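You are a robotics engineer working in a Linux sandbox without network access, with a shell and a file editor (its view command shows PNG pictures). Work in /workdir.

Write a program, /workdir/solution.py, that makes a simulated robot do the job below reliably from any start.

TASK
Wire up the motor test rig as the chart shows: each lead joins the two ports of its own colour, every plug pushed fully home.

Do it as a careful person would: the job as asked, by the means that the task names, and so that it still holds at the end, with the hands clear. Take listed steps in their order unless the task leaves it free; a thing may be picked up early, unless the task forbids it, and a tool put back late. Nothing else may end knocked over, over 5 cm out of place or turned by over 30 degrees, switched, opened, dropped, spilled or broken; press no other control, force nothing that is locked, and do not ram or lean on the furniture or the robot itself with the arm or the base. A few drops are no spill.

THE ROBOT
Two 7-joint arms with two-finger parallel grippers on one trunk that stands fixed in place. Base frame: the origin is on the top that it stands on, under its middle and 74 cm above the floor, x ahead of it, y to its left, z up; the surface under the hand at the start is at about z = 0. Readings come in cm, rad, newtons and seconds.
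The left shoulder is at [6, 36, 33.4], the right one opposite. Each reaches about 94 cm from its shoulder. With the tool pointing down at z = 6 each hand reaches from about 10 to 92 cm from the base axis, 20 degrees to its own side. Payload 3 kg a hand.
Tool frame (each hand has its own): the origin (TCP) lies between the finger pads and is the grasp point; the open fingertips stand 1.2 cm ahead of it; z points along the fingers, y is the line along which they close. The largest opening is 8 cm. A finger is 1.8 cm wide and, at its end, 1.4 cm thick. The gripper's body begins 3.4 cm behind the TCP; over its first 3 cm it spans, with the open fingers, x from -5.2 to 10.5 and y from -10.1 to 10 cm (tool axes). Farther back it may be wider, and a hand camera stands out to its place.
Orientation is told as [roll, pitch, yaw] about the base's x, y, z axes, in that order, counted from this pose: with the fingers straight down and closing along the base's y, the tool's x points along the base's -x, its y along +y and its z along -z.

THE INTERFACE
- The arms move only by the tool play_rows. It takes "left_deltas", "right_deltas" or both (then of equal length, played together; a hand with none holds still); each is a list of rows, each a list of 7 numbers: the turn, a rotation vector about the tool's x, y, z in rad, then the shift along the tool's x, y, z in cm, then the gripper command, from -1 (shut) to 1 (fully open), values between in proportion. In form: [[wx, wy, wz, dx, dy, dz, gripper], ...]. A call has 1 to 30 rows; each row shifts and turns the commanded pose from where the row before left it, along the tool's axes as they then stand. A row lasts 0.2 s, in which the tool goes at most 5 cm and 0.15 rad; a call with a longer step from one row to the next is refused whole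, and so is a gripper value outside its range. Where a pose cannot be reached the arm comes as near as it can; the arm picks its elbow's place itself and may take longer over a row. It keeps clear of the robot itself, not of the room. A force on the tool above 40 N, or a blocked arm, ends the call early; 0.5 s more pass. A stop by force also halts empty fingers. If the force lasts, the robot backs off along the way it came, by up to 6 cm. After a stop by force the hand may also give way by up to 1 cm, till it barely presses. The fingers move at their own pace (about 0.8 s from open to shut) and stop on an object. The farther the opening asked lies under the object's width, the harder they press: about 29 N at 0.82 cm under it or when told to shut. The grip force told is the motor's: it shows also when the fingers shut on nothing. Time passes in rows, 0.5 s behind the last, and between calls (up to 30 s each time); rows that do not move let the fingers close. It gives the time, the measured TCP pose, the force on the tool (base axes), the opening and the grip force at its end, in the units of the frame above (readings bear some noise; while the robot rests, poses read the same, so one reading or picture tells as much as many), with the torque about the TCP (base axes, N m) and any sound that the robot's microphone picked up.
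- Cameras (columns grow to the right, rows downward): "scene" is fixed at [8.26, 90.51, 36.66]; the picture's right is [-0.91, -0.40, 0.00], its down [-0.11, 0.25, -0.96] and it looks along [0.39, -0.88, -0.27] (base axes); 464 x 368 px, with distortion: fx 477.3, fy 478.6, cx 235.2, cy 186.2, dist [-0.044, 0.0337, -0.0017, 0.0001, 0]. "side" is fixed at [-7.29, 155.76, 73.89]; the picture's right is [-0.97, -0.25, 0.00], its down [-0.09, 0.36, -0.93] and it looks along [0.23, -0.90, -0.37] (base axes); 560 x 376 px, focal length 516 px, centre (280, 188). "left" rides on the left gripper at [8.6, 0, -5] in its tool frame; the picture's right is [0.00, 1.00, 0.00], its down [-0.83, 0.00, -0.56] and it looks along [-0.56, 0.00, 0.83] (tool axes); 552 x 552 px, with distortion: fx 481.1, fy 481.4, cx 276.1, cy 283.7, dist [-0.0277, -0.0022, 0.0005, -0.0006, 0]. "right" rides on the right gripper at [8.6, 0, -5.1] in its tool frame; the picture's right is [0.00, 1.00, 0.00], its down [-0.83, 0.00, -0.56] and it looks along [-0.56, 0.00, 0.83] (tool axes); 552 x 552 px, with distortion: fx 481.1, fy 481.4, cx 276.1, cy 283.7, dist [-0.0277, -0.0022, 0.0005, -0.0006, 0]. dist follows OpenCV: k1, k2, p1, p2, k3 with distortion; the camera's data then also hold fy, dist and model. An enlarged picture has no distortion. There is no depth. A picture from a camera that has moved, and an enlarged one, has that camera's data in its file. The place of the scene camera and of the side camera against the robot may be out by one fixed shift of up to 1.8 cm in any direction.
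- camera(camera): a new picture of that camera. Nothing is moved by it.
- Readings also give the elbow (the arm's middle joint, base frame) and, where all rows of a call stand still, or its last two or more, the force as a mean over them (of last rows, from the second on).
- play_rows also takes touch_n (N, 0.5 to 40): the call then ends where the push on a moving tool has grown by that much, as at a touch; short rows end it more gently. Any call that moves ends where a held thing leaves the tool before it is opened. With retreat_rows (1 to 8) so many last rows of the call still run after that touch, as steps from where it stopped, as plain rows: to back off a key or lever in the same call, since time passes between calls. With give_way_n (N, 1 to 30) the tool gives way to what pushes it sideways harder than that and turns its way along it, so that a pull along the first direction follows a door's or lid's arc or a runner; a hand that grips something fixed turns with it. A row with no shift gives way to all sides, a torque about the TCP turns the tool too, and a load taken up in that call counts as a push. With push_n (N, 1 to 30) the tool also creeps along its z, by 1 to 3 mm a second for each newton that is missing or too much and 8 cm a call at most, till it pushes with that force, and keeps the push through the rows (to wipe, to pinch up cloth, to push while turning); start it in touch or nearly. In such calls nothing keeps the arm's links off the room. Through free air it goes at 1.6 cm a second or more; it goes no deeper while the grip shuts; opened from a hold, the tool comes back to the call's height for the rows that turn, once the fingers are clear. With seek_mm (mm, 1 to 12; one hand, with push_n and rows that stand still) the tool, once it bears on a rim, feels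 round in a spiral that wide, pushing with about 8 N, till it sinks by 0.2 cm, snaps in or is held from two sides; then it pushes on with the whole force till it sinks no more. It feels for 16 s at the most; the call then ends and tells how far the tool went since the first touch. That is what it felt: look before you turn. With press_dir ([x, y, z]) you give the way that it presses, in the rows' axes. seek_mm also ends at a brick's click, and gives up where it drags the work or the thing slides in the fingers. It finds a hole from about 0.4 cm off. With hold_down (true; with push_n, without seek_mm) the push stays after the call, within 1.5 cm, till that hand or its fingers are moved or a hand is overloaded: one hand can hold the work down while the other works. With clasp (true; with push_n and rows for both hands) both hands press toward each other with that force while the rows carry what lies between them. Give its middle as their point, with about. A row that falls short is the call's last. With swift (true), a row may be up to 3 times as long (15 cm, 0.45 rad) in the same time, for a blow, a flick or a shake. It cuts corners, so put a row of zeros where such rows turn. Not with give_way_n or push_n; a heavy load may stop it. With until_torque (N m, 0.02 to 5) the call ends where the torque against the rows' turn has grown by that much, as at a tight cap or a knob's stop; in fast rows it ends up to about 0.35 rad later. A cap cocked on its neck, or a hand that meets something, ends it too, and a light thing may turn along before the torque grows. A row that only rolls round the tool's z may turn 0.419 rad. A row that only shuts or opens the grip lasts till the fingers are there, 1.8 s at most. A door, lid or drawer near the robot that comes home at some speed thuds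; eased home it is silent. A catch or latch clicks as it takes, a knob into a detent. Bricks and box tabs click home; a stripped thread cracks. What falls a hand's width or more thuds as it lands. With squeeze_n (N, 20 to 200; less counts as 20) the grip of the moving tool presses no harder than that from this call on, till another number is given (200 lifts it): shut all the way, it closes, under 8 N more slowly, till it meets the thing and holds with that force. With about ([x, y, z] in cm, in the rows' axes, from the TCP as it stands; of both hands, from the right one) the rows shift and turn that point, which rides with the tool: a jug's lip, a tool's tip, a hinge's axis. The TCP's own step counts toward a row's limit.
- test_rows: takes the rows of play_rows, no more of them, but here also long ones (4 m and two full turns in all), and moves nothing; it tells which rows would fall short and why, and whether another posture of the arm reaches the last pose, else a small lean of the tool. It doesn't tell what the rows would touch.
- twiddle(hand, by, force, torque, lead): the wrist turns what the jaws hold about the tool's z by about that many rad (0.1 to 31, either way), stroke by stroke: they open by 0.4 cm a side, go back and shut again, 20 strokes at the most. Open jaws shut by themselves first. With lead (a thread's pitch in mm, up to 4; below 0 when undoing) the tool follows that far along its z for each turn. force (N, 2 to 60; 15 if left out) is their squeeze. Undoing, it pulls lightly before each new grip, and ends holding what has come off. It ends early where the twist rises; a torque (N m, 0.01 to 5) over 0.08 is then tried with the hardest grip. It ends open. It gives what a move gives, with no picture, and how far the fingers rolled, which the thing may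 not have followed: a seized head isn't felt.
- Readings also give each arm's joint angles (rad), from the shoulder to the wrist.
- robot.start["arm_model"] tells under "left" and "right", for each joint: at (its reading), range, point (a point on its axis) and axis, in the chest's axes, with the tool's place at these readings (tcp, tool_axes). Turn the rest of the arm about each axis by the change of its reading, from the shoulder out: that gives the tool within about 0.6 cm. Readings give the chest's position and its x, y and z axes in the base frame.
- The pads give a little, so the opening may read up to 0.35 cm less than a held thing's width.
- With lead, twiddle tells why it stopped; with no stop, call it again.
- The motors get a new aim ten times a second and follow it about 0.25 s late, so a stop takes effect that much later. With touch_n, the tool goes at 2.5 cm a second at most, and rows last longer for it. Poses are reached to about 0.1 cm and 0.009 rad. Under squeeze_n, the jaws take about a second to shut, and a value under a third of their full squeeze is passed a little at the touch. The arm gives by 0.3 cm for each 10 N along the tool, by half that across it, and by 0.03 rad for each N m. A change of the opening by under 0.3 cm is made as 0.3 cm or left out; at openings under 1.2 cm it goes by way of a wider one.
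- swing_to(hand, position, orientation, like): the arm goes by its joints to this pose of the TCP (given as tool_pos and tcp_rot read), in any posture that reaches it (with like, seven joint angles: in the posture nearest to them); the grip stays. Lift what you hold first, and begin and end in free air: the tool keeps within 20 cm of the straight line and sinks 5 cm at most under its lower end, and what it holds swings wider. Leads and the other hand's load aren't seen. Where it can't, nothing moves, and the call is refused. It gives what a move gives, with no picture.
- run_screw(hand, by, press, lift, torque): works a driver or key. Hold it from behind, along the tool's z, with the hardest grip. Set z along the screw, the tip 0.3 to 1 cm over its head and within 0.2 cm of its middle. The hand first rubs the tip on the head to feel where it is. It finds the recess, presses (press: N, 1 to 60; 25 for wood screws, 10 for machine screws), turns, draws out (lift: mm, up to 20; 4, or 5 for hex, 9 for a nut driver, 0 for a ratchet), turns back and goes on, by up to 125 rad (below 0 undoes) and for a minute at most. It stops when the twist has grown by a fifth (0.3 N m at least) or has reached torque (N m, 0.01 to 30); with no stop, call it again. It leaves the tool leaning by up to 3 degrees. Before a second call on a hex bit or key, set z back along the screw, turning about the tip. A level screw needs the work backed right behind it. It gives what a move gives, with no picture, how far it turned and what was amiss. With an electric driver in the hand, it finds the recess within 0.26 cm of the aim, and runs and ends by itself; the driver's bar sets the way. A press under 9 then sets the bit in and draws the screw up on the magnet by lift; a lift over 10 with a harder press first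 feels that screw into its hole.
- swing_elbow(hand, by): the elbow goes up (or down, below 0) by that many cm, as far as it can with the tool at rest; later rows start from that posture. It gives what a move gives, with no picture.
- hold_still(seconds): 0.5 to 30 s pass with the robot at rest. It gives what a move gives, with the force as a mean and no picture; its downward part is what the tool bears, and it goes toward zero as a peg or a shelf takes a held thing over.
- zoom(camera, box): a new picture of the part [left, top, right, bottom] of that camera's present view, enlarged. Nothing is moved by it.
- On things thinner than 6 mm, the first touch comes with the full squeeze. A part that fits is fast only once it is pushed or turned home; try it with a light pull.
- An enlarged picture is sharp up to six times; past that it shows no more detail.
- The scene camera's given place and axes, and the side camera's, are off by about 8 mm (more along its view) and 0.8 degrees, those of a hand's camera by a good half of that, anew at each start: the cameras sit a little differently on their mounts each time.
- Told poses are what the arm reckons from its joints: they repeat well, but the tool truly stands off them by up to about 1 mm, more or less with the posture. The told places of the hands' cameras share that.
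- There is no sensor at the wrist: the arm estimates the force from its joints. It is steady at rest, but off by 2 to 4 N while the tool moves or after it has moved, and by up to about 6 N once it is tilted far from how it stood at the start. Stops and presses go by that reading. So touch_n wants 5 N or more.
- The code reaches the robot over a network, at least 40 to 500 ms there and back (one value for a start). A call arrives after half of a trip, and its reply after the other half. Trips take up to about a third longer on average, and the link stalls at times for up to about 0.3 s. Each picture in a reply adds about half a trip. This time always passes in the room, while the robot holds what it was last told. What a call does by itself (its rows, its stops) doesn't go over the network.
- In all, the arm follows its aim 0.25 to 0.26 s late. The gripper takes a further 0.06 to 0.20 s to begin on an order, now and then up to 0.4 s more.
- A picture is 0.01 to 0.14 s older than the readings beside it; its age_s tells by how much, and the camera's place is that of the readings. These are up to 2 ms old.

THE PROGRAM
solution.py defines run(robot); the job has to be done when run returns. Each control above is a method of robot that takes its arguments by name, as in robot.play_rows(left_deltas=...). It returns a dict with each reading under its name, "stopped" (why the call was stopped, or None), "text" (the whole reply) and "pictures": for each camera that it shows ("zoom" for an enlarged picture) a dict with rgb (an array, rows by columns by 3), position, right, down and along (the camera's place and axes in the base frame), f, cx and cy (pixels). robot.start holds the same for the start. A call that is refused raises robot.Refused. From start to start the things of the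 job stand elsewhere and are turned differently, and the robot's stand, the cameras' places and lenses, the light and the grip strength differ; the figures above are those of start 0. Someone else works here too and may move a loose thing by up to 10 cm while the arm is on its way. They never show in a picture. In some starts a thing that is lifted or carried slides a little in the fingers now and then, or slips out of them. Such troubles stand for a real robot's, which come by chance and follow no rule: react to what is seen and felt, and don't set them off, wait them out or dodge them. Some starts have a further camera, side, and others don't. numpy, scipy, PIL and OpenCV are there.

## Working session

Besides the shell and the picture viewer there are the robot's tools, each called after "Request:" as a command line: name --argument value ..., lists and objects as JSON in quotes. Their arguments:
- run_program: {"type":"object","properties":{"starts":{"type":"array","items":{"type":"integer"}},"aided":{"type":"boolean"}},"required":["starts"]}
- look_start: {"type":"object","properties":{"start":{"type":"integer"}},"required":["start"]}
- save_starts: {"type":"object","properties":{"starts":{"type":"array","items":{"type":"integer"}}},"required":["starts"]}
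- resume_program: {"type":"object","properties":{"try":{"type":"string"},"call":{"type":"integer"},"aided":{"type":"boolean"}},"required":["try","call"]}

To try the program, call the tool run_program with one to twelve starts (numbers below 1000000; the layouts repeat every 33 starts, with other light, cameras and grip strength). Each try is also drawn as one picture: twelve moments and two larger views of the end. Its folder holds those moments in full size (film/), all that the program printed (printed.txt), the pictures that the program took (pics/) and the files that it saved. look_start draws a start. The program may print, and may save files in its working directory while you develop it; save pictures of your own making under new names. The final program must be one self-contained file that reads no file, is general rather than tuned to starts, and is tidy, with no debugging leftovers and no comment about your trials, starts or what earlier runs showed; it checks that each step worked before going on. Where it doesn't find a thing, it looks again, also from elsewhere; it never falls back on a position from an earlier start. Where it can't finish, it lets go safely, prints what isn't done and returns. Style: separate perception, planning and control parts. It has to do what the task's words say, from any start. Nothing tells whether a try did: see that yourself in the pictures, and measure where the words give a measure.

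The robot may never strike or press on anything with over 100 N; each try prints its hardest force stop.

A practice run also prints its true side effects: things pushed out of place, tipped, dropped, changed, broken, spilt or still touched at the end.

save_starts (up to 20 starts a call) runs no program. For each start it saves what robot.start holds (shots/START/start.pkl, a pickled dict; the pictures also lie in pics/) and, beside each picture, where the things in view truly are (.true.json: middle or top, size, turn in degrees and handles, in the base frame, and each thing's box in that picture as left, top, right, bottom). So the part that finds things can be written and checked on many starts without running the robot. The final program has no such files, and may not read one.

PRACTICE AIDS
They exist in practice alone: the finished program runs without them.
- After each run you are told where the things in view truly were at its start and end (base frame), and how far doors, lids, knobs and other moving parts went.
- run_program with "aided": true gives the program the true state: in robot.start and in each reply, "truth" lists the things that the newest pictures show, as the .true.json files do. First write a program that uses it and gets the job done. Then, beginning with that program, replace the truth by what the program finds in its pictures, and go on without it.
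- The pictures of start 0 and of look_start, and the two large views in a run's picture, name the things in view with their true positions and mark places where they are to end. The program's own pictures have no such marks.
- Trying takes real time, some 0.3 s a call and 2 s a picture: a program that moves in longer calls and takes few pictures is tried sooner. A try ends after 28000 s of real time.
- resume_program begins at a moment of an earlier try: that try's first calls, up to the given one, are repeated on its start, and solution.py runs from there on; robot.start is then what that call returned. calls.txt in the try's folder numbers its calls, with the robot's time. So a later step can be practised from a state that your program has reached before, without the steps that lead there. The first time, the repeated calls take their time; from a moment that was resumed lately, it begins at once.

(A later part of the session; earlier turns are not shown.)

```bash
cd /workdir && wc -l src/*.py && diff -rq src dev/bak/src_077; cat src/i_job.py
```

```text
   120 src/a_geometry.py
    63 src/b_things.py
    77 src/c_vision.py
   113 src/d1_rig.py
   127 src/d2_colours.py
   289 src/d3_plugs.py
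   128 src/e_arm.py
   196 src/f_room.py
   568 src/g_plans.py
   127 src/h1_hands.py
    39 src/h2_eyes.py
   644 src/i_job.py
  2491 total
# =============================================================================
# The job
# =============================================================================

# The leans about the tool's axes, in degrees, through which a binding blade is rocked.
ROCKING = ((0, 4, 0), (0, -4, 0), (3, 0, 3), (-3, 0, -3), (0, 9, 0), (0, -9, 0), (-3, 0, 5), (3, 0, -5), (0, 0, 0))

# How far a plug may be off its hold (as in PlugShape.nudge) once it has been taken, carried, or pushed.
TAKEN, CARRIED, PUSHED = (0.15, 0.1, 0.2, 0.01, 0.08), (0.02, 0.1, 0.1, 0.01, 0.04), (0.08, 0.1, 0.35, 0.01, 0.15)

OVER_CABLES = 6.0       # with the tool so high over a port, its pads do not get under the leads nearby

# The hands and the yaws, in degrees, with which the ports are looked at.
CHECKING_SIDES = (("left", -40), ("left", -100), ("left", 10), ("right", 50), ("right", 100), ("right", 145))


class Job:
    ROUNDS, ATTEMPTS = 5, 6

    def __init__(self, robot):
        self.hands, self.room, self.floor = Hands(robot), Room(), Floor()
        self.planner = Planner(robot.start, self.room, self.floor)
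        self.arms = self.planner.arms
        self.eyes = Eyes(self.hands, self.arms)
        self.rigs = {}          # the rig's pose as each arm reckons it
        self.ports = {}         # colour: its two ports, the outer one first
        self.spots = {}         # colour: where its lead was last seen or left
        self.loads = {}         # hand: what it holds
        self.high = set()       # the ports whose plugs stood high at the last check
        self.pushes = np.zeros(len(PORTS), int)     # how often each port's plug was seated again

    def wire_up(self):
        self.study_rig()
        self.survey()
        for _ in range(self.ROUNDS):
            self.wire_leads()
            if self.attempt("ports", self.check_ports, 0.25) and not self.undone():
                break

    def undone(self):
        """The colours of the leads that have not been seen with both plugs fully home."""
        return [colour for colour in COLOURS
                if not self.ports or not self.wired(colour) or self.high & set(self.ports[colour])]

    def wired(self, colour):
        return all(port in self.room.seated for port in self.ports[colour])

    def wire_leads(self):
        """Bring one plug after another home, always of the first lead that lacks one and has attempts left."""
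        attempts = dict.fromkeys(COLOURS, self.ATTEMPTS)
        while due := [colour for colour in COLOURS if attempts[colour] and not self.wired(colour)]:
            attempts[due[0]] -= 1
            if not self.attempt(f"{due[0]} lead", self.connect, self.errand(due[0])) or self.hands.pops:
                self.attempt("ports", self.check_ports)

    def attempt(self, subject, step, *arguments):
        """Tells whether the step worked; if not, the hands are empty and back again."""
        try:
            step(*arguments)
            return True
        except Trouble as trouble:
            print(f"{subject}: {trouble}")
            self.recover()
            return False

    def errand(self, colour):
        first, second = sorted(self.ports[colour], key=lambda port: port in self.room.seated)
        return self.planner.errand(PlugShape(colour), first, second if second in self.room.seated else None)

    def connect(self, errand):
        try:
            giver = self.pick_up(errand)
        except NoGrasp as trouble:
            self.rearrange(errand, trouble.plug)
            raise
        self.hand_over(giver, errand)
        self.plug_in(other(giver), errand)

    def rearrange(self, errand, plug):
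        """Lay a lead whose plugs cannot be taken down anew; if need be, unplug its other end for that."""
        shape, picks = errand.shape, []
        if errand.anchor is None:
            picks, plug = self.planner.pinches(self.planner.on_lead(shape, plug)), None
        elif plug is not None:
            picks = self.planner.pinches(self.planner.at_plug(shape, plug))
        if shape.colour in self.spots:
            self.planner.note_mishap(self.spots[shape.colour])
        if picks:
            self.pinch_up(errand, picks[0], plug)
            self.set_down(picks[0].hand)
            self.rest(picks[0].hand)
        elif errand.anchor is not None:
            back = self.planner.errand(shape, errand.anchor_port, None)
            self.plug_in(self.unplug(back), back)

    def recover(self):
        """Put down what is still held, and bring both hands back."""
        for hand in sorted(HANDS, key=lambda hand: hand in self.loads):
            for step in (self.set_down, self.let_go, self.rest):
                try:
                    step(hand)
                except Trouble as trouble:
                    print(trouble)

    # --- moving ------------------------------------------------------------------------------------

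    def go(self, hand, joints, load=None):
        """Swing to the posture, planning anew where the arm leaves its way; tells whether it got there."""
        arm = self.arms[hand]
        if np.abs(self.hands.joints(hand) - joints).max() < 0.02:
            return True
        for _ in range(3):
            way = self.planner.route(hand, self.hands.state(), joints, load)
            if way is None:
                break
            if all(self.hands.swing(hand, arm, posture) for posture in way):
                return True
            if self.hands.is_at(hand, arm.poses(joints[None])[0]):
                return True
        return False

    def go_to_any(self, hand, poses, dislike=0.0):
        joints, _, cost = self.planner.approaches(hand, np.array(poses), self.hands.width(hand),
                                                  near=self.hands.joints(hand))
        cost = cost + dislike
        cost[~self.planner.clear_of_partner(hand, joints, 8, self.hands.joints(other(hand)))] = np.inf
        return any(self.go(hand, joints[i]) for i in np.argsort(cost)[:3] if np.isfinite(cost[i]))

    def rest(self, hand):
        """Bring the arm back; where it finds no way, it first draws the hand back."""
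        for _ in range(4):
            if self.go(hand, self.planner.rests[hand]):
                return
            self.hands.touch(hand, self.planner.retreat(hand, self.hands.state()), 12, 0.5)
        raise Trouble(f"the {hand} arm found no way back")

    def look_at(self, hand, point, distance):
        ways = np.array(list(itertools.product((0, -40, 40, -80, 80), (0, -14, 12)))) * DEG
        poses = [viewing_pose(point, distance, yaw, STRAIGHT_DOWN + lean) for yaw, lean in ways]
        return self.go_to_any(hand, poses, np.abs(ways) @ (0.3, 4))

    # --- getting to know the bench -----------------------------------------------------------------

    def study_rig(self):
        for hand in HANDS:
            pose = self.hands.pose(hand)
            self.hands.slide(hand, shifted(pose, max(36 - pose[2, 3], 0.1) * UP), 4)
        self.rest("right")
        for place in ((35, 3, 0), (25, 12, 0), (40, 18, 0), (35, -12, 0), (20, -5, 0)):
            if self.look_at("left", np.array(place), 44):
                self.room.rig = find_rig(self.eyes.view("left"))
                if self.room.rig is not None:
                    break
        else:
            raise Trouble("the rig was not found")
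        for hand in HANDS:
            self.study_camera(hand)
            self.rest(hand)

    def study_camera(self, hand):
        """See the ports from several sides, to learn the camera's mount and colours and the rig's pose."""
        middle, views = apply(self.room.rig, (-3.5, 3, 2.6)), []
        for distance, yaw, pitch in ((38, 0, 34), (27, 0, 5), (27, 50, 5), (27, 95, 0), (27, 95, 28), (27, 140, 30)):
            if self.go_to_any(hand, [viewing_pose(middle, distance + more, -self.arms[hand].side * yaw * DEG, pitch * DEG)
                                     for more in (0, 6)], (0, 1)):
                views.append(self.eyes.view(hand))
        self.eyes.mounts[hand], self.rigs[hand] = calibrate(views, self.room.rig)
        self.room.rig = self.rigs[hand]
        self.eyes.palettes[hand] = palette = Palette(views[0], self.room.rig)
        names = [palette.port_colour(views[0], place) for place in apply(self.room.rig, PORT_PLACES)]
        if all(names.count(colour) == 2 for colour in COLOURS):
            outward = np.argsort(-length(PORT_PLACES - (0, 3, 0)))
            self.ports = {colour: [port for port in outward if names[port] == colour] for colour in COLOURS}
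            self.room.pairs = list(self.ports.values())

    def survey(self):
        """Look the whole bench over for the chart and the loose leads."""
        views = []
        for hand in HANDS:
            for x, y in ((15, 19), (40, 22)):
                if self.look_at(hand, np.array([x, self.arms[hand].side * y, 0]), 46):
                    views.append(self.eyes.view(hand))
                    self.floor.take_in(views[-1], self.room)
            self.rest(hand)
        if self.room.chart is None:
            self.room.chart = find_chart(self.floor)
        for colour in COLOURS:
            shape = PlugShape(colour)
            if not any(port in self.room.seated for port in self.ports[colour]):
                found = distinct([plug for view in views for plug in find_plugs(view, shape, self.room)], shape)
                places = [shape.centre(plug) for _, plug in found[:1]] + [p for p, _ in self.floor.strands(colour)]
                self.spots.update({colour: place for place in places[:1]})

    def watch_ports(self, weight):
        """Look at the ports from one side after another, till it is plain what each of them holds."""
        watches = [PortWatch(port, PlugShape(colour)) for colour, ports in self.ports.items() for port in ports]
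        for hand, yaw in CHECKING_SIDES:
            doubtful = [watch for watch in watches if not watch.is_plain(weight)]
            if doubtful:
                self.rest(other(hand))
                self.hands.fingers(hand, 8)
                middle = np.mean([self.room.port(watch.port) for watch in doubtful], 0)
                poses = [viewing_pose(middle, far, yaw * DEG, pitch * DEG) for far in (30, 36) for pitch in (-7, 2)]
                for watch in doubtful if self.go_to_any(hand, poses, np.arange(4)) else ():
                    watch.take_in(self.eyes.port_view(hand, self.room.port(watch.port)), self.rigs[hand])
        for hand in HANDS:
            self.rest(hand)
        return [watch for watch in watches if watch.fits]

    def check_ports(self, weight=0.06):
        """Note which ports hold a plug, and see to the plugs that are not fully home."""
        self.hands.pops, self.high = 0, set()
        watches = self.watch_ports(weight)
        for watch in watches:
            if not watch.is_empty():
                self.room.seated.setdefault(watch.port, np.zeros(3))
            elif watch.port in self.room.seated:
                print(f"{watch.shape.colour} lead: a plug is out of its port again")
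                self.spots[watch.shape.colour] = self.room.port(watch.port) + 4 * self.room.seated.pop(watch.port)
        for watch in watches:
            if not watch.is_empty() and watch.rise() > watch.HOME:
                print(f"{watch.shape.colour} lead: a plug stands {watch.rise():.2f} cm high")
                self.high.add(watch.port)
                self.attempt(f"{watch.shape.colour} lead", self.seat_again, watch.shape, watch.port, watch.rise())

    # --- taking a lead up --------------------------------------------------------------------------

    def look_for(self, errand):
        """Look for the lead's loose plugs from one place after another. Each time that there seem to be
        some, gives the hand that sees them and each (score, pose)."""
        shape = errand.shape
        for attempt in range(3):
            if attempt == 2 and errand.anchor is None or shape.colour not in self.spots:
                self.survey()
            spot = self.spots.get(shape.colour, self.room.port(errand.port))
            if errand.anchor is not None and attempt:
                spot = errand.anchor + (3 - 2 * attempt) * 5 * np.cross(UP, unit(spot - errand.anchor))
            hand = "left" if spot[1] > 0 else "right"
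            self.rest(other(hand))
            self.hands.fingers(hand, 8)
            if self.look_at(hand, spot * (1, 1, 0), 34 + 5 * attempt):
                view = self.eyes.view(hand)
                self.floor.take_in(view, self.room)
                found = [(score, plug) for score, plug in find_plugs(view, shape, self.room)
                         if errand.anchor is None or length(plug[:3, 3] - errand.anchor) < CABLE_LENGTH + 3]
                if found:
                    yield hand, found[:2]

    def look_from_side(self, hand, shape, plug):
        """A close view of a lying plug from its side, in a list that is empty if there is no way to one."""
        middle, yaw = shape.centre(plug), np.arctan2(plug[1, 2], plug[0, 2])
        ways = np.array(list(itertools.product((-90, 90), (0, -25, 25, -50, 50), (0, 10), (26, 33))))
        poses = np.array([viewing_pose(middle, far, yaw + (side + off) * DEG, pitch * DEG)
                          for side, off, pitch, far in ways])
        rays = middle + np.arange(2, 14, 2)[:, None, None] * unit((poses @ CAMERA)[:, :3, 3] - middle)
        hidden = 5 * (self.room.distance(rays).min(0) < 0.5) + (self.room.loop_distance(rays).min(0) < 0)
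        found = self.go_to_any(hand, poses, np.abs(ways) @ (0, 0.03, 0.08, 0.08) + hidden)
        return [self.eyes.close_view(hand, middle + UP, 10)] if found else []

    def loose_plugs(self, errand):
        """The lead's loose plugs that a closer look confirms, the handiest first, each with its views."""
        shape, confirmed = errand.shape, False
        for hand, found in self.look_for(errand):
            found = ranked((min((pick.cost for pick in self.planner.picks(shape, plug)), default=50) - 5 * score,
                            plug, self.eyes.close_view(hand, shape.centre(plug), 10)) for score, plug in found)
            for _, plug, above in found:
                views = [above] + self.look_from_side(hand, shape, plug)
                plug, fit = locate_resting_plug(views, shape, plug, self.room)
                if fit > 0.58:
                    confirmed = True
                    yield plug, views
            if confirmed:
                return

    def choose_pick(self, errand):
        """The best grasp, with its plug, the roll of that plug's blade, and the side to which the cable bends."""
        shape = errand.shape
        stuck = None
        for plug, views in self.loose_plugs(errand):
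< truncated lines 294-376 >
....hands.fingers(hand, 0)
        if self.hands.reading["stopped"]:
            self.hands.back(hand, 0.08)
            self.hands.fingers(hand, 0)
        if not widths[0] < self.hands.width(hand) < widths[1]:
            raise Trouble("the grasp missed")

    def take_up(self, hand, load, toward=np.zeros(3)):
        self.loads[hand] = load
        self.floor.forget(load.shape.colour)
        pose = self.hands.pose(hand)
        _, top, _ = self.planner.lift(hand, self.hands.joints(hand), pose, load, toward)
        rise = min(top[2, 3] - pose[2, 3], 3)
        self.hands.trace(hand, [shifted(pose, rise * UP), top], 1.5, exact=False)

    # --- passing a plug on -------------------------------------------------------------------------

    def hand_over(self, giver, errand):
        """Pass the plug to the other hand, which takes it from behind, pointing along the fingers."""
        shape, taker, load = errand.shape, other(giver), self.loads[giver]
        grip, insertions = self.planner.takers_grip(taker, errand)
        for meeting in self.planner.meetings(giver, self.hands.joints(giver), load, errand, grip, insertions)[:6]:
            if self.go(giver, meeting.giving, load):
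                self.hands.fingers(taker, TAKE_OPENING)
                if self.go(taker, meeting.hover):
                    break
        else:
            raise Trouble("the hands cannot meet")
        view = self.eyes.grip_view(taker, giver, shape.centre(load.hold), 7)
        seen, fit = track_plug(view, 0.1, shape, load.hold, (0.2, 0.02, 0.15, 0.02, 0.15))
        pose = self.hands.pose(giver) @ (seen if fit > 0.5 else load.hold) @ turn("z", meeting.roll) @ inverse(grip)
        self.grasp(taker, pose, TAKE_OPENING, (0.8, 1.35))
        hold = grip @ turn("z", -meeting.roll if shape.keyed else 0)
        self.loads = {taker: Load(shape, hold, load.anchor, meeting.curl, meeting.outlet)}
        self.hands.fingers(giver, PICK_OPENING + 1)
        self.hands.slide(giver, backed(self.hands.pose(giver), HOVER))
        self.rest(giver)
        self.measure_hold(taker)

    def measure_hold(self, hand, spread=TAKEN, least_fit=0.25):
        """See how the plug sits in the fingers; tells how far the camera has it beside their middle."""
        load, shape = self.loads[hand], self.loads[hand].shape
        view = self.eyes.grip_view(hand, hand, shape.points(load.hold, 1.8)[0], 5)
        hold, fit = track_plug(view, 0.03, PlugShape(shape.colour, load.hold), load.hold, spread)
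        if shape.keyed:
            blade, blade_fit = track_blade([view], shape, hold)
            hold, fit = (blade, blade_fit) if blade_fit > 0.6 else (hold, fit)
        hold = hold if fit > 0.4 else load.hold
        if fit < least_fit or hold[2, 2] < np.cos(20 * DEG):
            raise Trouble("the plug sits badly in the fingers")
        load.hold = centred(hold)
        return hold[1, 3]

    # --- plugging in and putting down --------------------------------------------------------------

    def plug_in(self, hand, errand):
        shape, load, self.room.rig = errand.shape, self.loads[hand], self.rigs[hand]
        ways = self.planner.insertions(hand, errand, load.hold, (0, np.pi) if shape.keyed else ROLLS,
                                       self.hands.joints(hand), load.curl)
        way = self.lay_down(hand, errand, ways) if load.anchor is None else self.go_over_port(hand, ways)
        self.push_home(hand, errand, way.roll)
        self.leave_plug(hand, errand)

    def push_home(self, hand, errand, roll, sweep=False):
        if errand.shape.keyed:
            self.push_blade_home(hand, errand, roll)
        else:
            self.push_pin_home(hand, errand, roll, sweep)

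    def leave_plug(self, hand, errand):
        """Let go of a plug that has snapped in; if it is seen to stand high, push it once more."""
        load, watch = self.loads.pop(hand), PortWatch(errand.port, errand.shape)
        self.room.seated[errand.port] = BEARINGS[bearing_of(self.hands.pose(hand)[:3, :3] @ load.curl)]
        self.hands.relax(hand, 0.7)
        pose = self.hands.pose(hand)
        self.loosen(hand)
        watch.take_in(self.eyes.port_view(hand, self.room.port(errand.port)), self.room.rig)
        if watch.rise() > watch.HOME:
            self.hands.touch(hand, shifted(pose, 0.2 * UP), 10, 0.3)
            self.hands.fingers(hand, 0)
            self.hands.ease_in(hand, 20)
            self.hands.relax(hand, 0.7)
            self.loosen(hand)
        clear = self.room.port(errand.port)[2] + OVER_CABLES
        self.hands.shift(hand, max(clear - self.hands.pose(hand)[2, 3], 0.1) * UP)
        self.withdraw(hand, load.outlet)
        self.rest(hand)

    def seat_again(self, shape, port, rise):
        """Push on a plug that stands high. If that was in vain, a cable may lie under it: then it is put in anew."""
        self.pushes[port] += 1
        if self.pushes[port] > 5:
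            raise Trouble("it does not go further in")
        partner, = set(self.ports[shape.colour]) - {port}
        errand = self.planner.errand(shape, port, partner if partner in self.room.seated else None)
        hand = self.grasp_standing(errand, rise)
        if self.pushes[port] % 2:
            self.hands.ease_in(hand, 24)
        else:
            self.draw_out(hand, port)
            axes = inverse(seated_pose(self.room.rig, port, shape)) @ self.hands.pose(hand) @ self.loads[hand].hold
            self.push_home(hand, errand, np.arctan2(axes[1, 0], axes[0, 0]), sweep=True)
        self.leave_plug(hand, errand)

    def go_over_port(self, hand, ways):
        """Go to the first of the insertions to which there is a way, and give it."""
        for way in ways[:4]:
            if self.go(hand, way.hover, self.loads[hand]):
                return way
        raise Trouble("there is no way to the port")

    def lay_down(self, hand, errand, ways):
        """Go to the port so that the lead's other plug comes to lie beside the rig; gives the insertion."""
        load = self.loads[hand]
        for first, poses, way in itertools.islice(self.planner.lay_downs(hand, errand, ways, load.curl), 4):
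            if self.go(hand, first, load):
                out = unit((poses[0] - way.pose)[:3, 3] * (1, 1, 0))
                self.hands.trace(hand, poses[1:], 1.2)
                self.planner.note_laying(errand.port, out)
                self.spots[load.shape.colour] = self.room.port(errand.port) + 12 * out
                return way
        raise Trouble("there is no way to lay the lead down")

    def push_pin_home(self, hand, errand, roll, sweep):
        """Line the pin up with its hole, feel for that, and push till the plug snaps in."""
        load, shape, port = self.loads[hand], errand.shape, self.room.port(errand.port)
        seat = seated_pose(self.room.rig, errand.port, shape) @ turn("z", roll)
        favoured = unit((self.spots[shape.colour] - port if load.anchor is None else port - load.anchor) * (1, 1, 0))
        entries = self.planner.entries(errand, load, seat @ inverse(load.hold), favoured)
        for tried, shifts in enumerate(itertools.islice(entries, sweep, 4 + sweep)):
            self.hands.slide(hand, shifted(seat @ inverse(load.hold), (shape.pin + 2.5) * UP), 1.0)
            aside = self.measure_hold(hand, PUSHED, 0.66) if tried else self.measure_hold(hand, CARRIED)
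            tool = shifted(seat, self.disc_offset(hand, port)) @ inverse(shifted(load.hold, (0, aside, 0)))
            self.hands.trace(hand, [shifted(tool, by) for by in shifts], 0.6)
            snapped = self.hands.press(hand, 10, seek_mm=4)
            *astray, height = (self.hands.pose(hand) - tool)[:3, 3]
            if -0.2 < height < shape.pin - 0.25 and length(np.array(astray)) < 0.45:
                if snapped or self.twist_home(hand) or self.grip_anew(hand, seat) and self.twist_home(hand):
                    return
            self.hands.relax(hand)
        self.hands.shift(hand, 3 * UP)
        raise Trouble("the plug did not snap in")

    def disc_offset(self, hand, place):
        """By how much the hand's camera has a port off its place; nothing, where it is not clearly seen."""
        offset = locate_discs(self.eyes.close_view(hand, place, 5), place[None], 0.2)[0] - place
        return offset if length(offset) < 0.3 else np.zeros(3)

    def twist_home(self, hand):
        """Push on a pin that has entered its hole, twisting it to and fro if it binds; tells whether it snapped in."""
        if self.hands.ease_in(hand, 24):
            return True
        tip = self.loads[hand].hold[:3, 3]
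        spins = self.planner.twisting(hand, self.hands.joints(hand), self.hands.pose(hand), tip)
        return any(self.hands.rock(hand, 25, spins, tip) for _ in range(2))

    def grip_anew(self, hand, seat):
        """Take a plug that has slid in the fingers straight again; tells whether it stood in its hole for that."""
        load = self.loads[hand]
        self.hands.relax(hand)
        if not self.hands.is_caught(hand):
            return False
        load.hold = make_pose(load.hold[2, 3] * UP)
        home = seat @ inverse(load.hold)
        self.hands.fingers(hand, RELEASE_OPENING)
        self.hands.slide(hand, shifted(home, max((self.hands.pose(hand) - home)[2, 3], 0.3) * UP), 0.3)
        self.hands.fingers(hand, 0)
        return True

    def push_blade_home(self, hand, errand, roll):
        """Line the blade up with its slot, tap about for that, and push till the plug snaps in."""
        for _ in range(4):
            mouth = self.line_up_blade(hand, errand, roll)
            if self.tap_for_slot(hand, mouth) and self.rock_home(hand):
                return
            self.hands.relax(hand)
            self.hands.shift(hand, 3.5 * UP)
            self.measure_hold(hand, PUSHED)
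        raise Trouble("the plug did not snap in")

    def line_up_blade(self, hand, errand, roll):
        """Measure the blade in the fingers against several backgrounds, and the port from close by.
        Gives the plug's pose with its tip in the slot's mouth."""
        load, shape, views = self.loads[hand], errand.shape, []
        mouth = shifted(seated_pose(self.room.rig, errand.port, shape), shape.pin * UP)
        for height in (7.5, 5, 2.5):
            self.hands.slide(hand, shifted(mouth @ turn("z", roll) @ inverse(load.hold), height * UP))
            views.append(self.eyes.grip_view(hand, hand, load.hold[:3, 3], 4))
        hold, fit = track_blade(views, shape, load.hold)
        load.hold = hold if fit > 0.58 else load.hold
        self.hands.shift(hand, 1.5 * UP)
        ways = [way for half in (0, np.pi)
                for way in self.planner.insertions(hand, errand, load.hold, [roll + half], self.hands.joints(hand))]
        mouth = mouth @ turn("z", self.go_over_port(hand, ways).roll)
        self.hands.slide(hand, shifted(mouth @ inverse(load.hold), 2.5 * UP))
        return shifted(mouth, self.disc_offset(hand, mouth[:3, 3]))

    def tap(self, hand, plug):
        """Set the held plug down lightly at this pose; gives where it came to rest."""
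        load, now = self.loads[hand], self.hands.pose(hand)
        goal = plug @ inverse(load.hold)
        self.hands.trace(hand, [shifted(now, ((goal - now)[2, 3] + 0.5) * UP), shifted(goal, 0.5 * UP),
                                shifted(goal, 0.3 * UP)], 0.7)
        self.hands.touch(hand, shifted(goal, -0.9 * UP), 7, 0.08)
        return self.hands.pose(hand) @ load.hold

    def tap_for_slot(self, hand, mouth):
        """Tap till the blade sinks into the slot; tells whether it did.

        The picture leaves the tip's place open along the line of sight, which a tap beside the slot settles."""
        load, search = self.loads[hand], SlotSearch(mouth)
        tip = self.tap(hand, shifted(mouth @ make_pose((0, 0.6, 0)), 0.3 * UP))[:3, 3]
        sight = tip - (self.hands.pose(hand) @ CAMERA)[:3, 3]
        load.hold = shifted(load.hold, (mouth[2, 3] - tip[2]) * sight / sight[2] @ self.hands.pose(hand)[:3, :3])
        for _ in range(9):
            plug = self.tap(hand, search.best())
            if plug[2, 3] < mouth[2, 3] - 0.22:
                return True
            search.rule_out(plug)
        return False

    def rock_home(self, hand):
        """Push on a blade that has entered its slot, rocking it where it binds; tells whether it snapped in."""
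        tip, leaning = self.loads[hand].hold[:3, 3], np.zeros(3)
        snapped = self.hands.heard("snap") or self.hands.ease_in(hand, 24)
        for lean in np.array(ROCKING) * DEG:
            if snapped:
                break
            snapped, leaning = self.hands.rock(hand, 24, [(lean - leaning) / 5] * 5, tip), lean
        return snapped or self.hands.press(hand, 30, seek_mm=1)

    def set_down(self, hand):
        """Lay what the hand holds on a bare part of the table, and let go of it there."""
        load = self.loads.pop(hand, None)
        if load is None:
            return
        self.spots[load.shape.colour] = self.hands.pose(hand)[:3, 3]
        if self.hands.width(hand) > 0.12:
            self.take_up(hand, load)
            del self.loads[hand]
            for first, poses in itertools.islice(self.planner.set_downs(hand, self.hands.joints(hand), load), 4):
                if self.go(hand, first, load):
                    self.spots[load.shape.colour] = (0.3 * poses[0] + 0.7 * poses[-1])[:3, 3]
                    self.hands.trace(hand, poses[1:-1], 1.2)
                    self.hands.touch(hand, poses[-1], 8, 0.4)
                    break
            else:
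                pose = self.hands.pose(hand)
                self.hands.touch(hand, shifted(pose, -self.planner.headroom(pose, load) * UP), 8, 1.0)
            self.let_go(hand, load.outlet)

    def let_go(self, hand, outlet=0):
        """Open the fingers a little, and draw them off the plug and its cable."""
        if self.hands.opening[hand] > 5 or np.abs(self.hands.joints(hand) - self.planner.rests[hand]).max() < 0.1:
            return
        self.loosen(hand)
        self.withdraw(hand, outlet)

    def loosen(self, hand):
        self.hands.fingers(hand, max(self.hands.opening[hand], RELEASE_OPENING))
        self.hands.back(hand, 2.2)

    def withdraw(self, hand, outlet):
        opening, way = self.planner.withdrawal(hand, self.hands.joints(hand), self.hands.pose(hand), outlet)
        self.hands.fingers(hand, opening)
        self.hands.play(hand, way)
        self.hands.fingers(hand, 6)


def centred(hold):
    """The hold once the fingers have pressed the plug into their middle plane."""
    along = hold[:3, 2]
    return shifted(tilted(hold, np.cross(along, unit(along * (1, 0, 1)))), (0, -hold[1, 3], 0))


def run(robot):
    job = Job(robot)
    try:
        job.wire_up()
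    except Trouble as trouble:
        print(trouble)
        job.recover()
    print(f"Leads not done: {', '.join(job.undone())}." if job.undone() else "All leads are wired.")
```

```bash
cd /workdir && sed -n 222,320p src/i_job.py
```

```text
                print(f"{watch.shape.colour} lead: a plug stands {watch.rise():.2f} cm high")
                self.high.add(watch.port)
                self.attempt(f"{watch.shape.colour} lead", self.seat_again, watch.shape, watch.port, watch.rise())

    # --- taking a lead up --------------------------------------------------------------------------

    def look_for(self, errand):
        """Look for the lead's loose plugs from one place after another. Each time that there seem to be
        some, gives the hand that sees them and each (score, pose)."""
        shape = errand.shape
        for attempt in range(3):
            if attempt == 2 and errand.anchor is None or shape.colour not in self.spots:
                self.survey()
            spot = self.spots.get(shape.colour, self.room.port(errand.port))
            if errand.anchor is not None and attempt:
                spot = errand.anchor + (3 - 2 * attempt) * 5 * np.cross(UP, unit(spot - errand.anchor))
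            hand = "left" if spot[1] > 0 else "right"
            self.rest(other(hand))
            self.hands.fingers(hand, 8)
            if self.look_at(hand, spot * (1, 1, 0), 34 + 5 * attempt):
                view = self.eyes.view(hand)
                self.floor.take_in(view, self.room)
                found = [(score, plug) for score, plug in find_plugs(view, shape, self.room)
                         if errand.anchor is None or length(plug[:3, 3] - errand.anchor) < CABLE_LENGTH + 3]
                if found:
                    yield hand, found[:2]

    def look_from_side(self, hand, shape, plug):
        """A close view of a lying plug from its side, in a list that is empty if there is no way to one."""
        middle, yaw = shape.centre(plug), np.arctan2(plug[1, 2], plug[0, 2])
        ways = np.array(list(itertools.product((-90, 90), (0, -25, 25, -50, 50), (0, 10), (26, 33))))
        poses = np.array([viewing_pose(middle, far, yaw + (side + off) * DEG, pitch * DEG)
                          for side, off, pitch, far in ways])
        rays = middle + np.arange(2, 14, 2)[:, None, None] * unit((poses @ CAMERA)[:, :3, 3] - middle)
        hidden = 5 * (self.room.distance(rays).min(0) < 0.5) + (self.room.loop_distance(rays).min(0) < 0)
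        found = self.go_to_any(hand, poses, np.abs(ways) @ (0, 0.03, 0.08, 0.08) + hidden)
        return [self.eyes.close_view(hand, middle + UP, 10)] if found else []

    def loose_plugs(self, errand):
        """The lead's loose plugs that a closer look confirms, the handiest first, each with its views."""
        shape, confirmed = errand.shape, False
        for hand, found in self.look_for(errand):
            found = ranked((min((pick.cost for pick in self.planner.picks(shape, plug)), default=50) - 5 * score,
                            plug, self.eyes.close_view(hand, shape.centre(plug), 10)) for score, plug in found)
            for _, plug, above in found:
                views = [above] + self.look_from_side(hand, shape, plug)
                plug, fit = locate_resting_plug(views, shape, plug, self.room)
                if fit > 0.58:
                    confirmed = True
                    yield plug, views
            if confirmed:
                return

    def choose_pick(self, errand):
        """The best grasp, with its plug, the roll of that plug's blade, and the side to which the cable bends."""
        shape = errand.shape
        stuck = None
        for plug, views in self.loose_plugs(errand):
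            stuck, self.spots[shape.colour] = plug, shape.centre(plug)
            roll = turn("z", resting_roll(views, shape, plug) if shape.keyed else 0)
            curl = self.floor.curl(shape, plug) * (errand.anchor is None)
            for pick in self.planner.useful_picks(errand, plug @ roll, curl):
                return pick, plug, roll, curl
        raise NoGrasp("no loose plug was found" if stuck is None else "no plug can be taken where it lies", stuck)

    def pick_up(self, errand):
        """Take a plug by its front end, across the fingers; tells with which hand."""
        shape = errand.shape
        pick, plug, roll, curl = self.choose_pick(errand)
        with self.planner.venture(pick.pose[:3, 3]):
            self.hover(pick)
            near = self.eyes.close_view(pick.hand, shape.points(plug, 2.0)[0], 7)
            plug, (fit,) = fit_plug([near], [1e-3], shape, plug, (0.03, 0.3, 0.2, 0.1, 0.02))
            if fit < 0.4:
                raise Trouble("the plug is not where it was seen")
            for play in (0.06, -0.1):
                pose = self.planner.front_grasp(shape, plug, *pick.way, play)
                if pose is not None:
                    break
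            else:
                raise Trouble("there is no room for the fingers")
            self.grasp(pick.hand, pose, PICK_OPENING, (0.8, 1.35))
        hold = centred(inverse(self.hands.pose(pick.hand)) @ plug @ roll)
        self.take_up(pick.hand, Load(shape, hold, errand.anchor, curl @ pose[:3, :3]))
        return pick.hand

    def pinch_up(self, errand, pick, plug):
        """Take a lead by any part of it, or close to the plug if that is given."""
        with self.planner.venture(pick.pose[:3, 3]):
            self.hover(pick)
            self.grasp(pick.hand, pick.pose, PINCH_OPENING, (0.15, 1.6))
        hold = make_pose((0, 0, 0.9)) @ turn("y", 90 * DEG) if plug is None else centred(inverse(pick.pose) @ plug)
        self.take_up(pick.hand, Load(errand.shape, hold, errand.anchor))

    def unplug(self, errand):
        """Draw a plug out of the errand's port; tells with which hand."""
        hand = self.grasp_standing(errand)
        self.draw_out(hand, errand.port)
        toward = 0.8 * (self.spots[errand.shape.colour] - self.room.port(errand.port)) * (1, 1, 0)
```

```bash
cd /workdir && cat src/h1_hands.py src/h2_eyes.py src/b_things.py
```

```text
# =============================================================================
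# Control
# =============================================================================

ARM_GIVE = np.array([0.015, 0.015, 0.03])       # cm for each newton on a tool that points down


class Hands:
    """The robot's calls, with its latest readings and the hands' commanded openings."""

    def __init__(self, robot):
        self.robot = robot
        self.reading = robot.start
        self.opening = {hand: 8.0 for hand in HANDS}
        self.pops = 0           # how often a plug was heard to come out

    def call(self, tool, **arguments):
        self.reading = getattr(self.robot, tool)(**arguments)
        self.pops += self.heard("pop")

    def pose(self, hand):
        roll, pitch, yaw = self.reading[hand + "_tcp_rot"]
        return tool_pose(self.reading[hand + "_tool_pos"], yaw, pitch, roll)

    def joints(self, hand):
        return np.array(self.reading[hand + "_joint angles"])

    def width(self, hand):
        return self.reading[hand + "_grip_width"]

    def force(self, hand):
        return np.array(self.reading[hand + "_ft_force"])

    def state(self):
        return {hand: (self.joints(hand), self.width(hand)) for hand in HANDS}

    def heard(self, sound):
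        return any(line.startswith("heard") and sound in line for line in self.reading["text"].splitlines())

    def play(self, hand, poses, **options):
        """Lead the tool through the poses; tells why it was stopped, if it was."""
        steps = inverse(np.concatenate([self.pose(hand)[None], poses[:-1]])) @ poses
        rows = np.column_stack([Rotation.from_matrix(steps[:, :3, :3]).as_rotvec(), steps[:, :3, 3],
                                np.full(len(steps), self.opening[hand] / 4 - 1)])
        rows[:, :6] = rows[:, :6].round(6)
        for first in range(0, len(rows), 30):
            self.call("play_rows", **{hand + "_deltas": rows[first:first + 30].tolist()}, **options)
            if self.reading["stopped"]:
                break
        return self.reading["stopped"]

    def slide(self, hand, goal, step=2.5):
        self.trace(hand, [goal], step)

    def trace(self, hand, corners, step, exact=True):
        """Go straight from corner to corner; if exact, the last has to be reached."""
        stopped = self.play(hand, chained([self.pose(hand), *corners], step))
        if stopped or exact and not self.is_at(hand, corners[-1]):
            raise Trouble(f"the {hand} hand did not get there ({stopped or 'out of reach'})")

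    def is_at(self, hand, pose):
        return length((self.pose(hand) - pose)[:3, 3]) < 0.6 and angle_between(self.pose(hand), pose) < 0.06

    def shift(self, hand, by, step=1.0):
        """Move the tool by so much, as far as it goes."""
        self.play(hand, straight(self.pose(hand), shifted(self.pose(hand), by), step))

    def back(self, hand, distance):
        self.shift(hand, -distance * self.pose(hand)[:3, 2])

    def stand(self, hand, rows=1, **options):
        return self.play(hand, np.array([self.pose(hand)] * rows), **options)

    def fingers(self, hand, opening):
        if opening != self.opening[hand] or abs(opening - self.width(hand)) > 0.3:
            self.opening[hand] = opening
            self.stand(hand)

    def press(self, hand, force, rows=2, **options):
        """Push straight down till the force is reached; tells whether a plug snapped in."""
        self.stand(hand, rows, push_n=force, press_dir=(-self.pose(hand)[2, :3]).tolist(), **options)
        return self.heard("snap")

    def ease_in(self, hand, force):
        """Press, and give way sideways so that the plug does not bind."""
        return self.press(hand, force, 8, give_way_n=2)

    def relax(self, hand, share=1.0):
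        """Give way to the force on the tool, by a share of what the arm has been bent by it."""
        self.play(hand, shifted(self.pose(hand), share * self.force(hand) * ARM_GIVE)[None])

    def is_caught(self, hand):
        """Whether what the hand holds resists small moves to both sides."""
        across, forces = self.pose(hand)[:3, 1], []
        for by in (0.3, -0.6, 0.3):
            self.shift(hand, by * across, 0.15)
            forces.append(self.force(hand) @ across)
        return forces[1] - forces[0] > 12

    def touch(self, hand, goal, force, step):
        """Go slowly toward the goal till the hand meets something."""
        self.play(hand, straight(self.pose(hand), goal, step), touch_n=force)

    def rock(self, hand, force, spins, pivot):
        """Keep pushing while the tool makes small turns about a point in its frame; tells whether a plug snapped in."""
        rows = [[*spin, 0, 0, 0, self.opening[hand] / 4 - 1] for spin in np.vstack([spins, np.zeros((3, 3))]).tolist()]
        self.call("play_rows", **{hand + "_deltas": rows}, push_n=force, about=pivot.tolist())
        return self.heard("snap")

    def swing(self, hand, arm, joints):
        """Go to the posture by the joints; where the robot declines that, lead the tool along the same way.
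        Tells whether the arm came to about that posture."""
        poses = arm.poses(joint_line(self.joints(hand), joints))
        try:
            self.call("swing_to", hand=hand, position=poses[-1, :3, 3].tolist(), like=joints.tolist(),
                      orientation=Rotation.from_matrix(poses[-1, :3, :3] @ TOOL_DOWN).as_euler("xyz").tolist())
        except self.robot.Refused:
            self.play(hand, chained([self.pose(hand), *poses[1:]], 3))
        if self.reading["stopped"]:
            raise Trouble(f"the {hand} arm was stopped ({self.reading['stopped']})")
        return self.is_at(hand, poses[-1]) and np.abs(self.joints(hand) - joints).max() < 0.3

    def picture(self, hand):
        return self.robot.camera(camera=hand)["pictures"][hand]

    def enlarged(self, hand, box):
        return self.robot.zoom(camera=hand, box=[int(round(v)) for v in box])["pictures"]["zoom"]
class Eyes:
    """The hands' cameras, with what is known of their mounts and colours."""

    def __init__(self, hands, arms):
        self.hands, self.arms = hands, arms
        self.lenses = {hand: View(hands.reading["pictures"][hand]) for hand in HANDS}
        self.fittings = {hand: inverse(hands.pose(hand)) @ self.lenses[hand].told for hand in HANDS}
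        self.mounts = {hand: np.eye(4) for hand in HANDS}
        self.palettes = dict.fromkeys(HANDS)

    def robot_balls(self, hand):
        """The hand's fingers and the other arm, which its camera may see."""
        partner, width = other(hand), self.hands.width(hand)
        fingers = finger_balls(width) + (0, 0, 0, 0.3 * (width > 5))
        centres, radii = self.arms[partner].balls(self.hands.joints(partner)[None], self.hands.width(partner))
        return np.vstack([centres[0], apply(self.hands.pose(hand), fingers[:, :3])]), np.r_[radii, fingers[:, 3]]

    def view(self, hand):
        return View(self.hands.picture(hand), self.mounts[hand], self.robot_balls(hand), self.palettes[hand])

    def close_view(self, hand, point, size):
        """An enlarged picture of a region `size` wide around the point."""
        lens = self.lenses[hand]
        lens.pose = self.hands.pose(hand) @ self.fittings[hand] @ self.mounts[hand]
        bounds = np.array(lens.image.shape[1::-1])
        half = np.clip(lens.scale(point) * size / 2, bounds[0] / 12, bounds.min() / 2)
        middle = np.clip(lens.project(point), half, bounds - half)
        picture = self.hands.enlarged(hand, np.r_[middle - half, middle + half])
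        return View(picture, self.mounts[hand], self.robot_balls(hand), self.palettes[hand], size)

    def port_view(self, hand, place):
        return self.close_view(hand, place + 1.5 * UP, 6)

    def grip_view(self, hand, holder, point, size):
        """A close view of what the holder has in its fingers; the point and the view are in that tool's frame."""
        tool = self.hands.pose(holder)
        view = self.close_view(hand, apply(tool, point), size)
        view.pose = inverse(tool) @ view.pose
        return view
# =============================================================================
# The things of the job
# =============================================================================

FINGERTIP, PAD = 1.2, 1.8
CABLE_LENGTH = 22.0
DISC_RADIUS = 1.07
BLADE_WIDTH, BLADE_THICKNESS = 0.8, 0.25
COLOURS = ("blue", "yellow", "orange", "white", "red", "black")     # so each lead leans over filled ports

# The ports' usual colours and their places on the rig, whose origin lies on the table.
PORTS = [("blue", (2.82, -5.94, 2.65)), ("yellow", (0, -5.94, 2.65)), ("orange", (-2.82, -5.94, 2.65)),
         ("blue", (2.82, 0, 2.65)), ("yellow", (0, 0, 2.65)), ("orange", (-2.82, 0, 2.65)),
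         ("black", (2.11, 6.65, 2.65)), ("red", (-1.52, 6.65, 2.65)), ("white", (-4.84, 3.33, 2.65)),
         ("white", (-10.37, 3.02, 2.15)), ("red", (-8.57, 12.88, 2.96)), ("black", (-8.57, 15.29, 2.96))]
PORT_PLACES = np.array([place for _, place in PORTS])

# Low and high corners of the rig's parts.
RIG_PLATE = ((-12.7, -12.2, 0), (5.2, 17.8, 0.5))
RIG_PARTS = [((-4.2, -7.2, 0), (4.2, -4.7, 2.65)),      # motor terminals
             ((-3.0, -11.4, 0), (4.1, -7.2, 4.1)),      # motor
             ((-3.2, -11.8, 0), (-2.7, -7.2, 4.5)),     # its mount
             ((-4.7, -10.2, 1.6), (-3.2, -8.5, 3.3)),   # its pinion
             ((-4.3, -1.2, 0), (4.2, 7.9, 2.65)),       # controller
             ((-5.9, 1.5, 0), (-4.2, 5.1, 2.65)),       # its signal socket
             ((-2.4, 1.5, 0), (3.8, 5.2, 3.25)),        # its heat sink
             ((-11.6, 1.8, 0), (-8.9, 6.1, 2.15)),      # receiver
             ((-10.4, 11.6, 0), (3.9, 16.7, 3.1))]      # battery

CHART_WIDTH, CHART_HEIGHT, CHART_DEPTH, CHART_LEAN = 42.0, 26.5, 19.5, 25 * DEG


class PlugShape:
    """A plug's measures back from its tip. Its frame lies at the tip, with z along the pin
    and x along the wide side of a flat blade. It turns about its middle, or where fingers have it in the hold."""

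    def __init__(self, colour, hold=None):
        self.colour, self.keyed = colour, colour == "white"
        self.pin_colour = "black" if self.keyed else "brass"
        self.pin, self.radius = (0.92, 0.6) if self.keyed else (1.38, 0.55)
        self.pin_radius = 0.125 if self.keyed else 0.2
        self.shoulder = self.pin + 2.47
        self.middle = (self.pin + self.shoulder) / 2
        self.neck = self.shoulder + 0.43
        self.end = self.neck + 0.43
        self.pivot = self.middle if hold is None else (hold[2, 3] - FINGERTIP + self.shoulder) / 2

    @staticmethod
    def points(poses, *behind):
        return apply(poses, [(0, 0, -s) for s in behind])

    def centre(self, poses):
        return apply(poses, (0, 0, -self.middle))

    def nudge(self, values):
        """A shift along the plug's x, y and z, and a turn about x, y and maybe z through the pivot."""
        pivot = make_pose((0, 0, -self.pivot))
        return pivot @ small_pose(np.r_[values, 0][:6]) @ inverse(pivot)


def seated_pose(rig, port, shape):
    """A plug that is home in the port, its blade along the rig's y."""
    return rig @ make_pose(PORT_PLACES[port] - shape.pin * UP, np.array([(0, 1, 0), (1, 0, 0), (0, 0, -1)]))
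```

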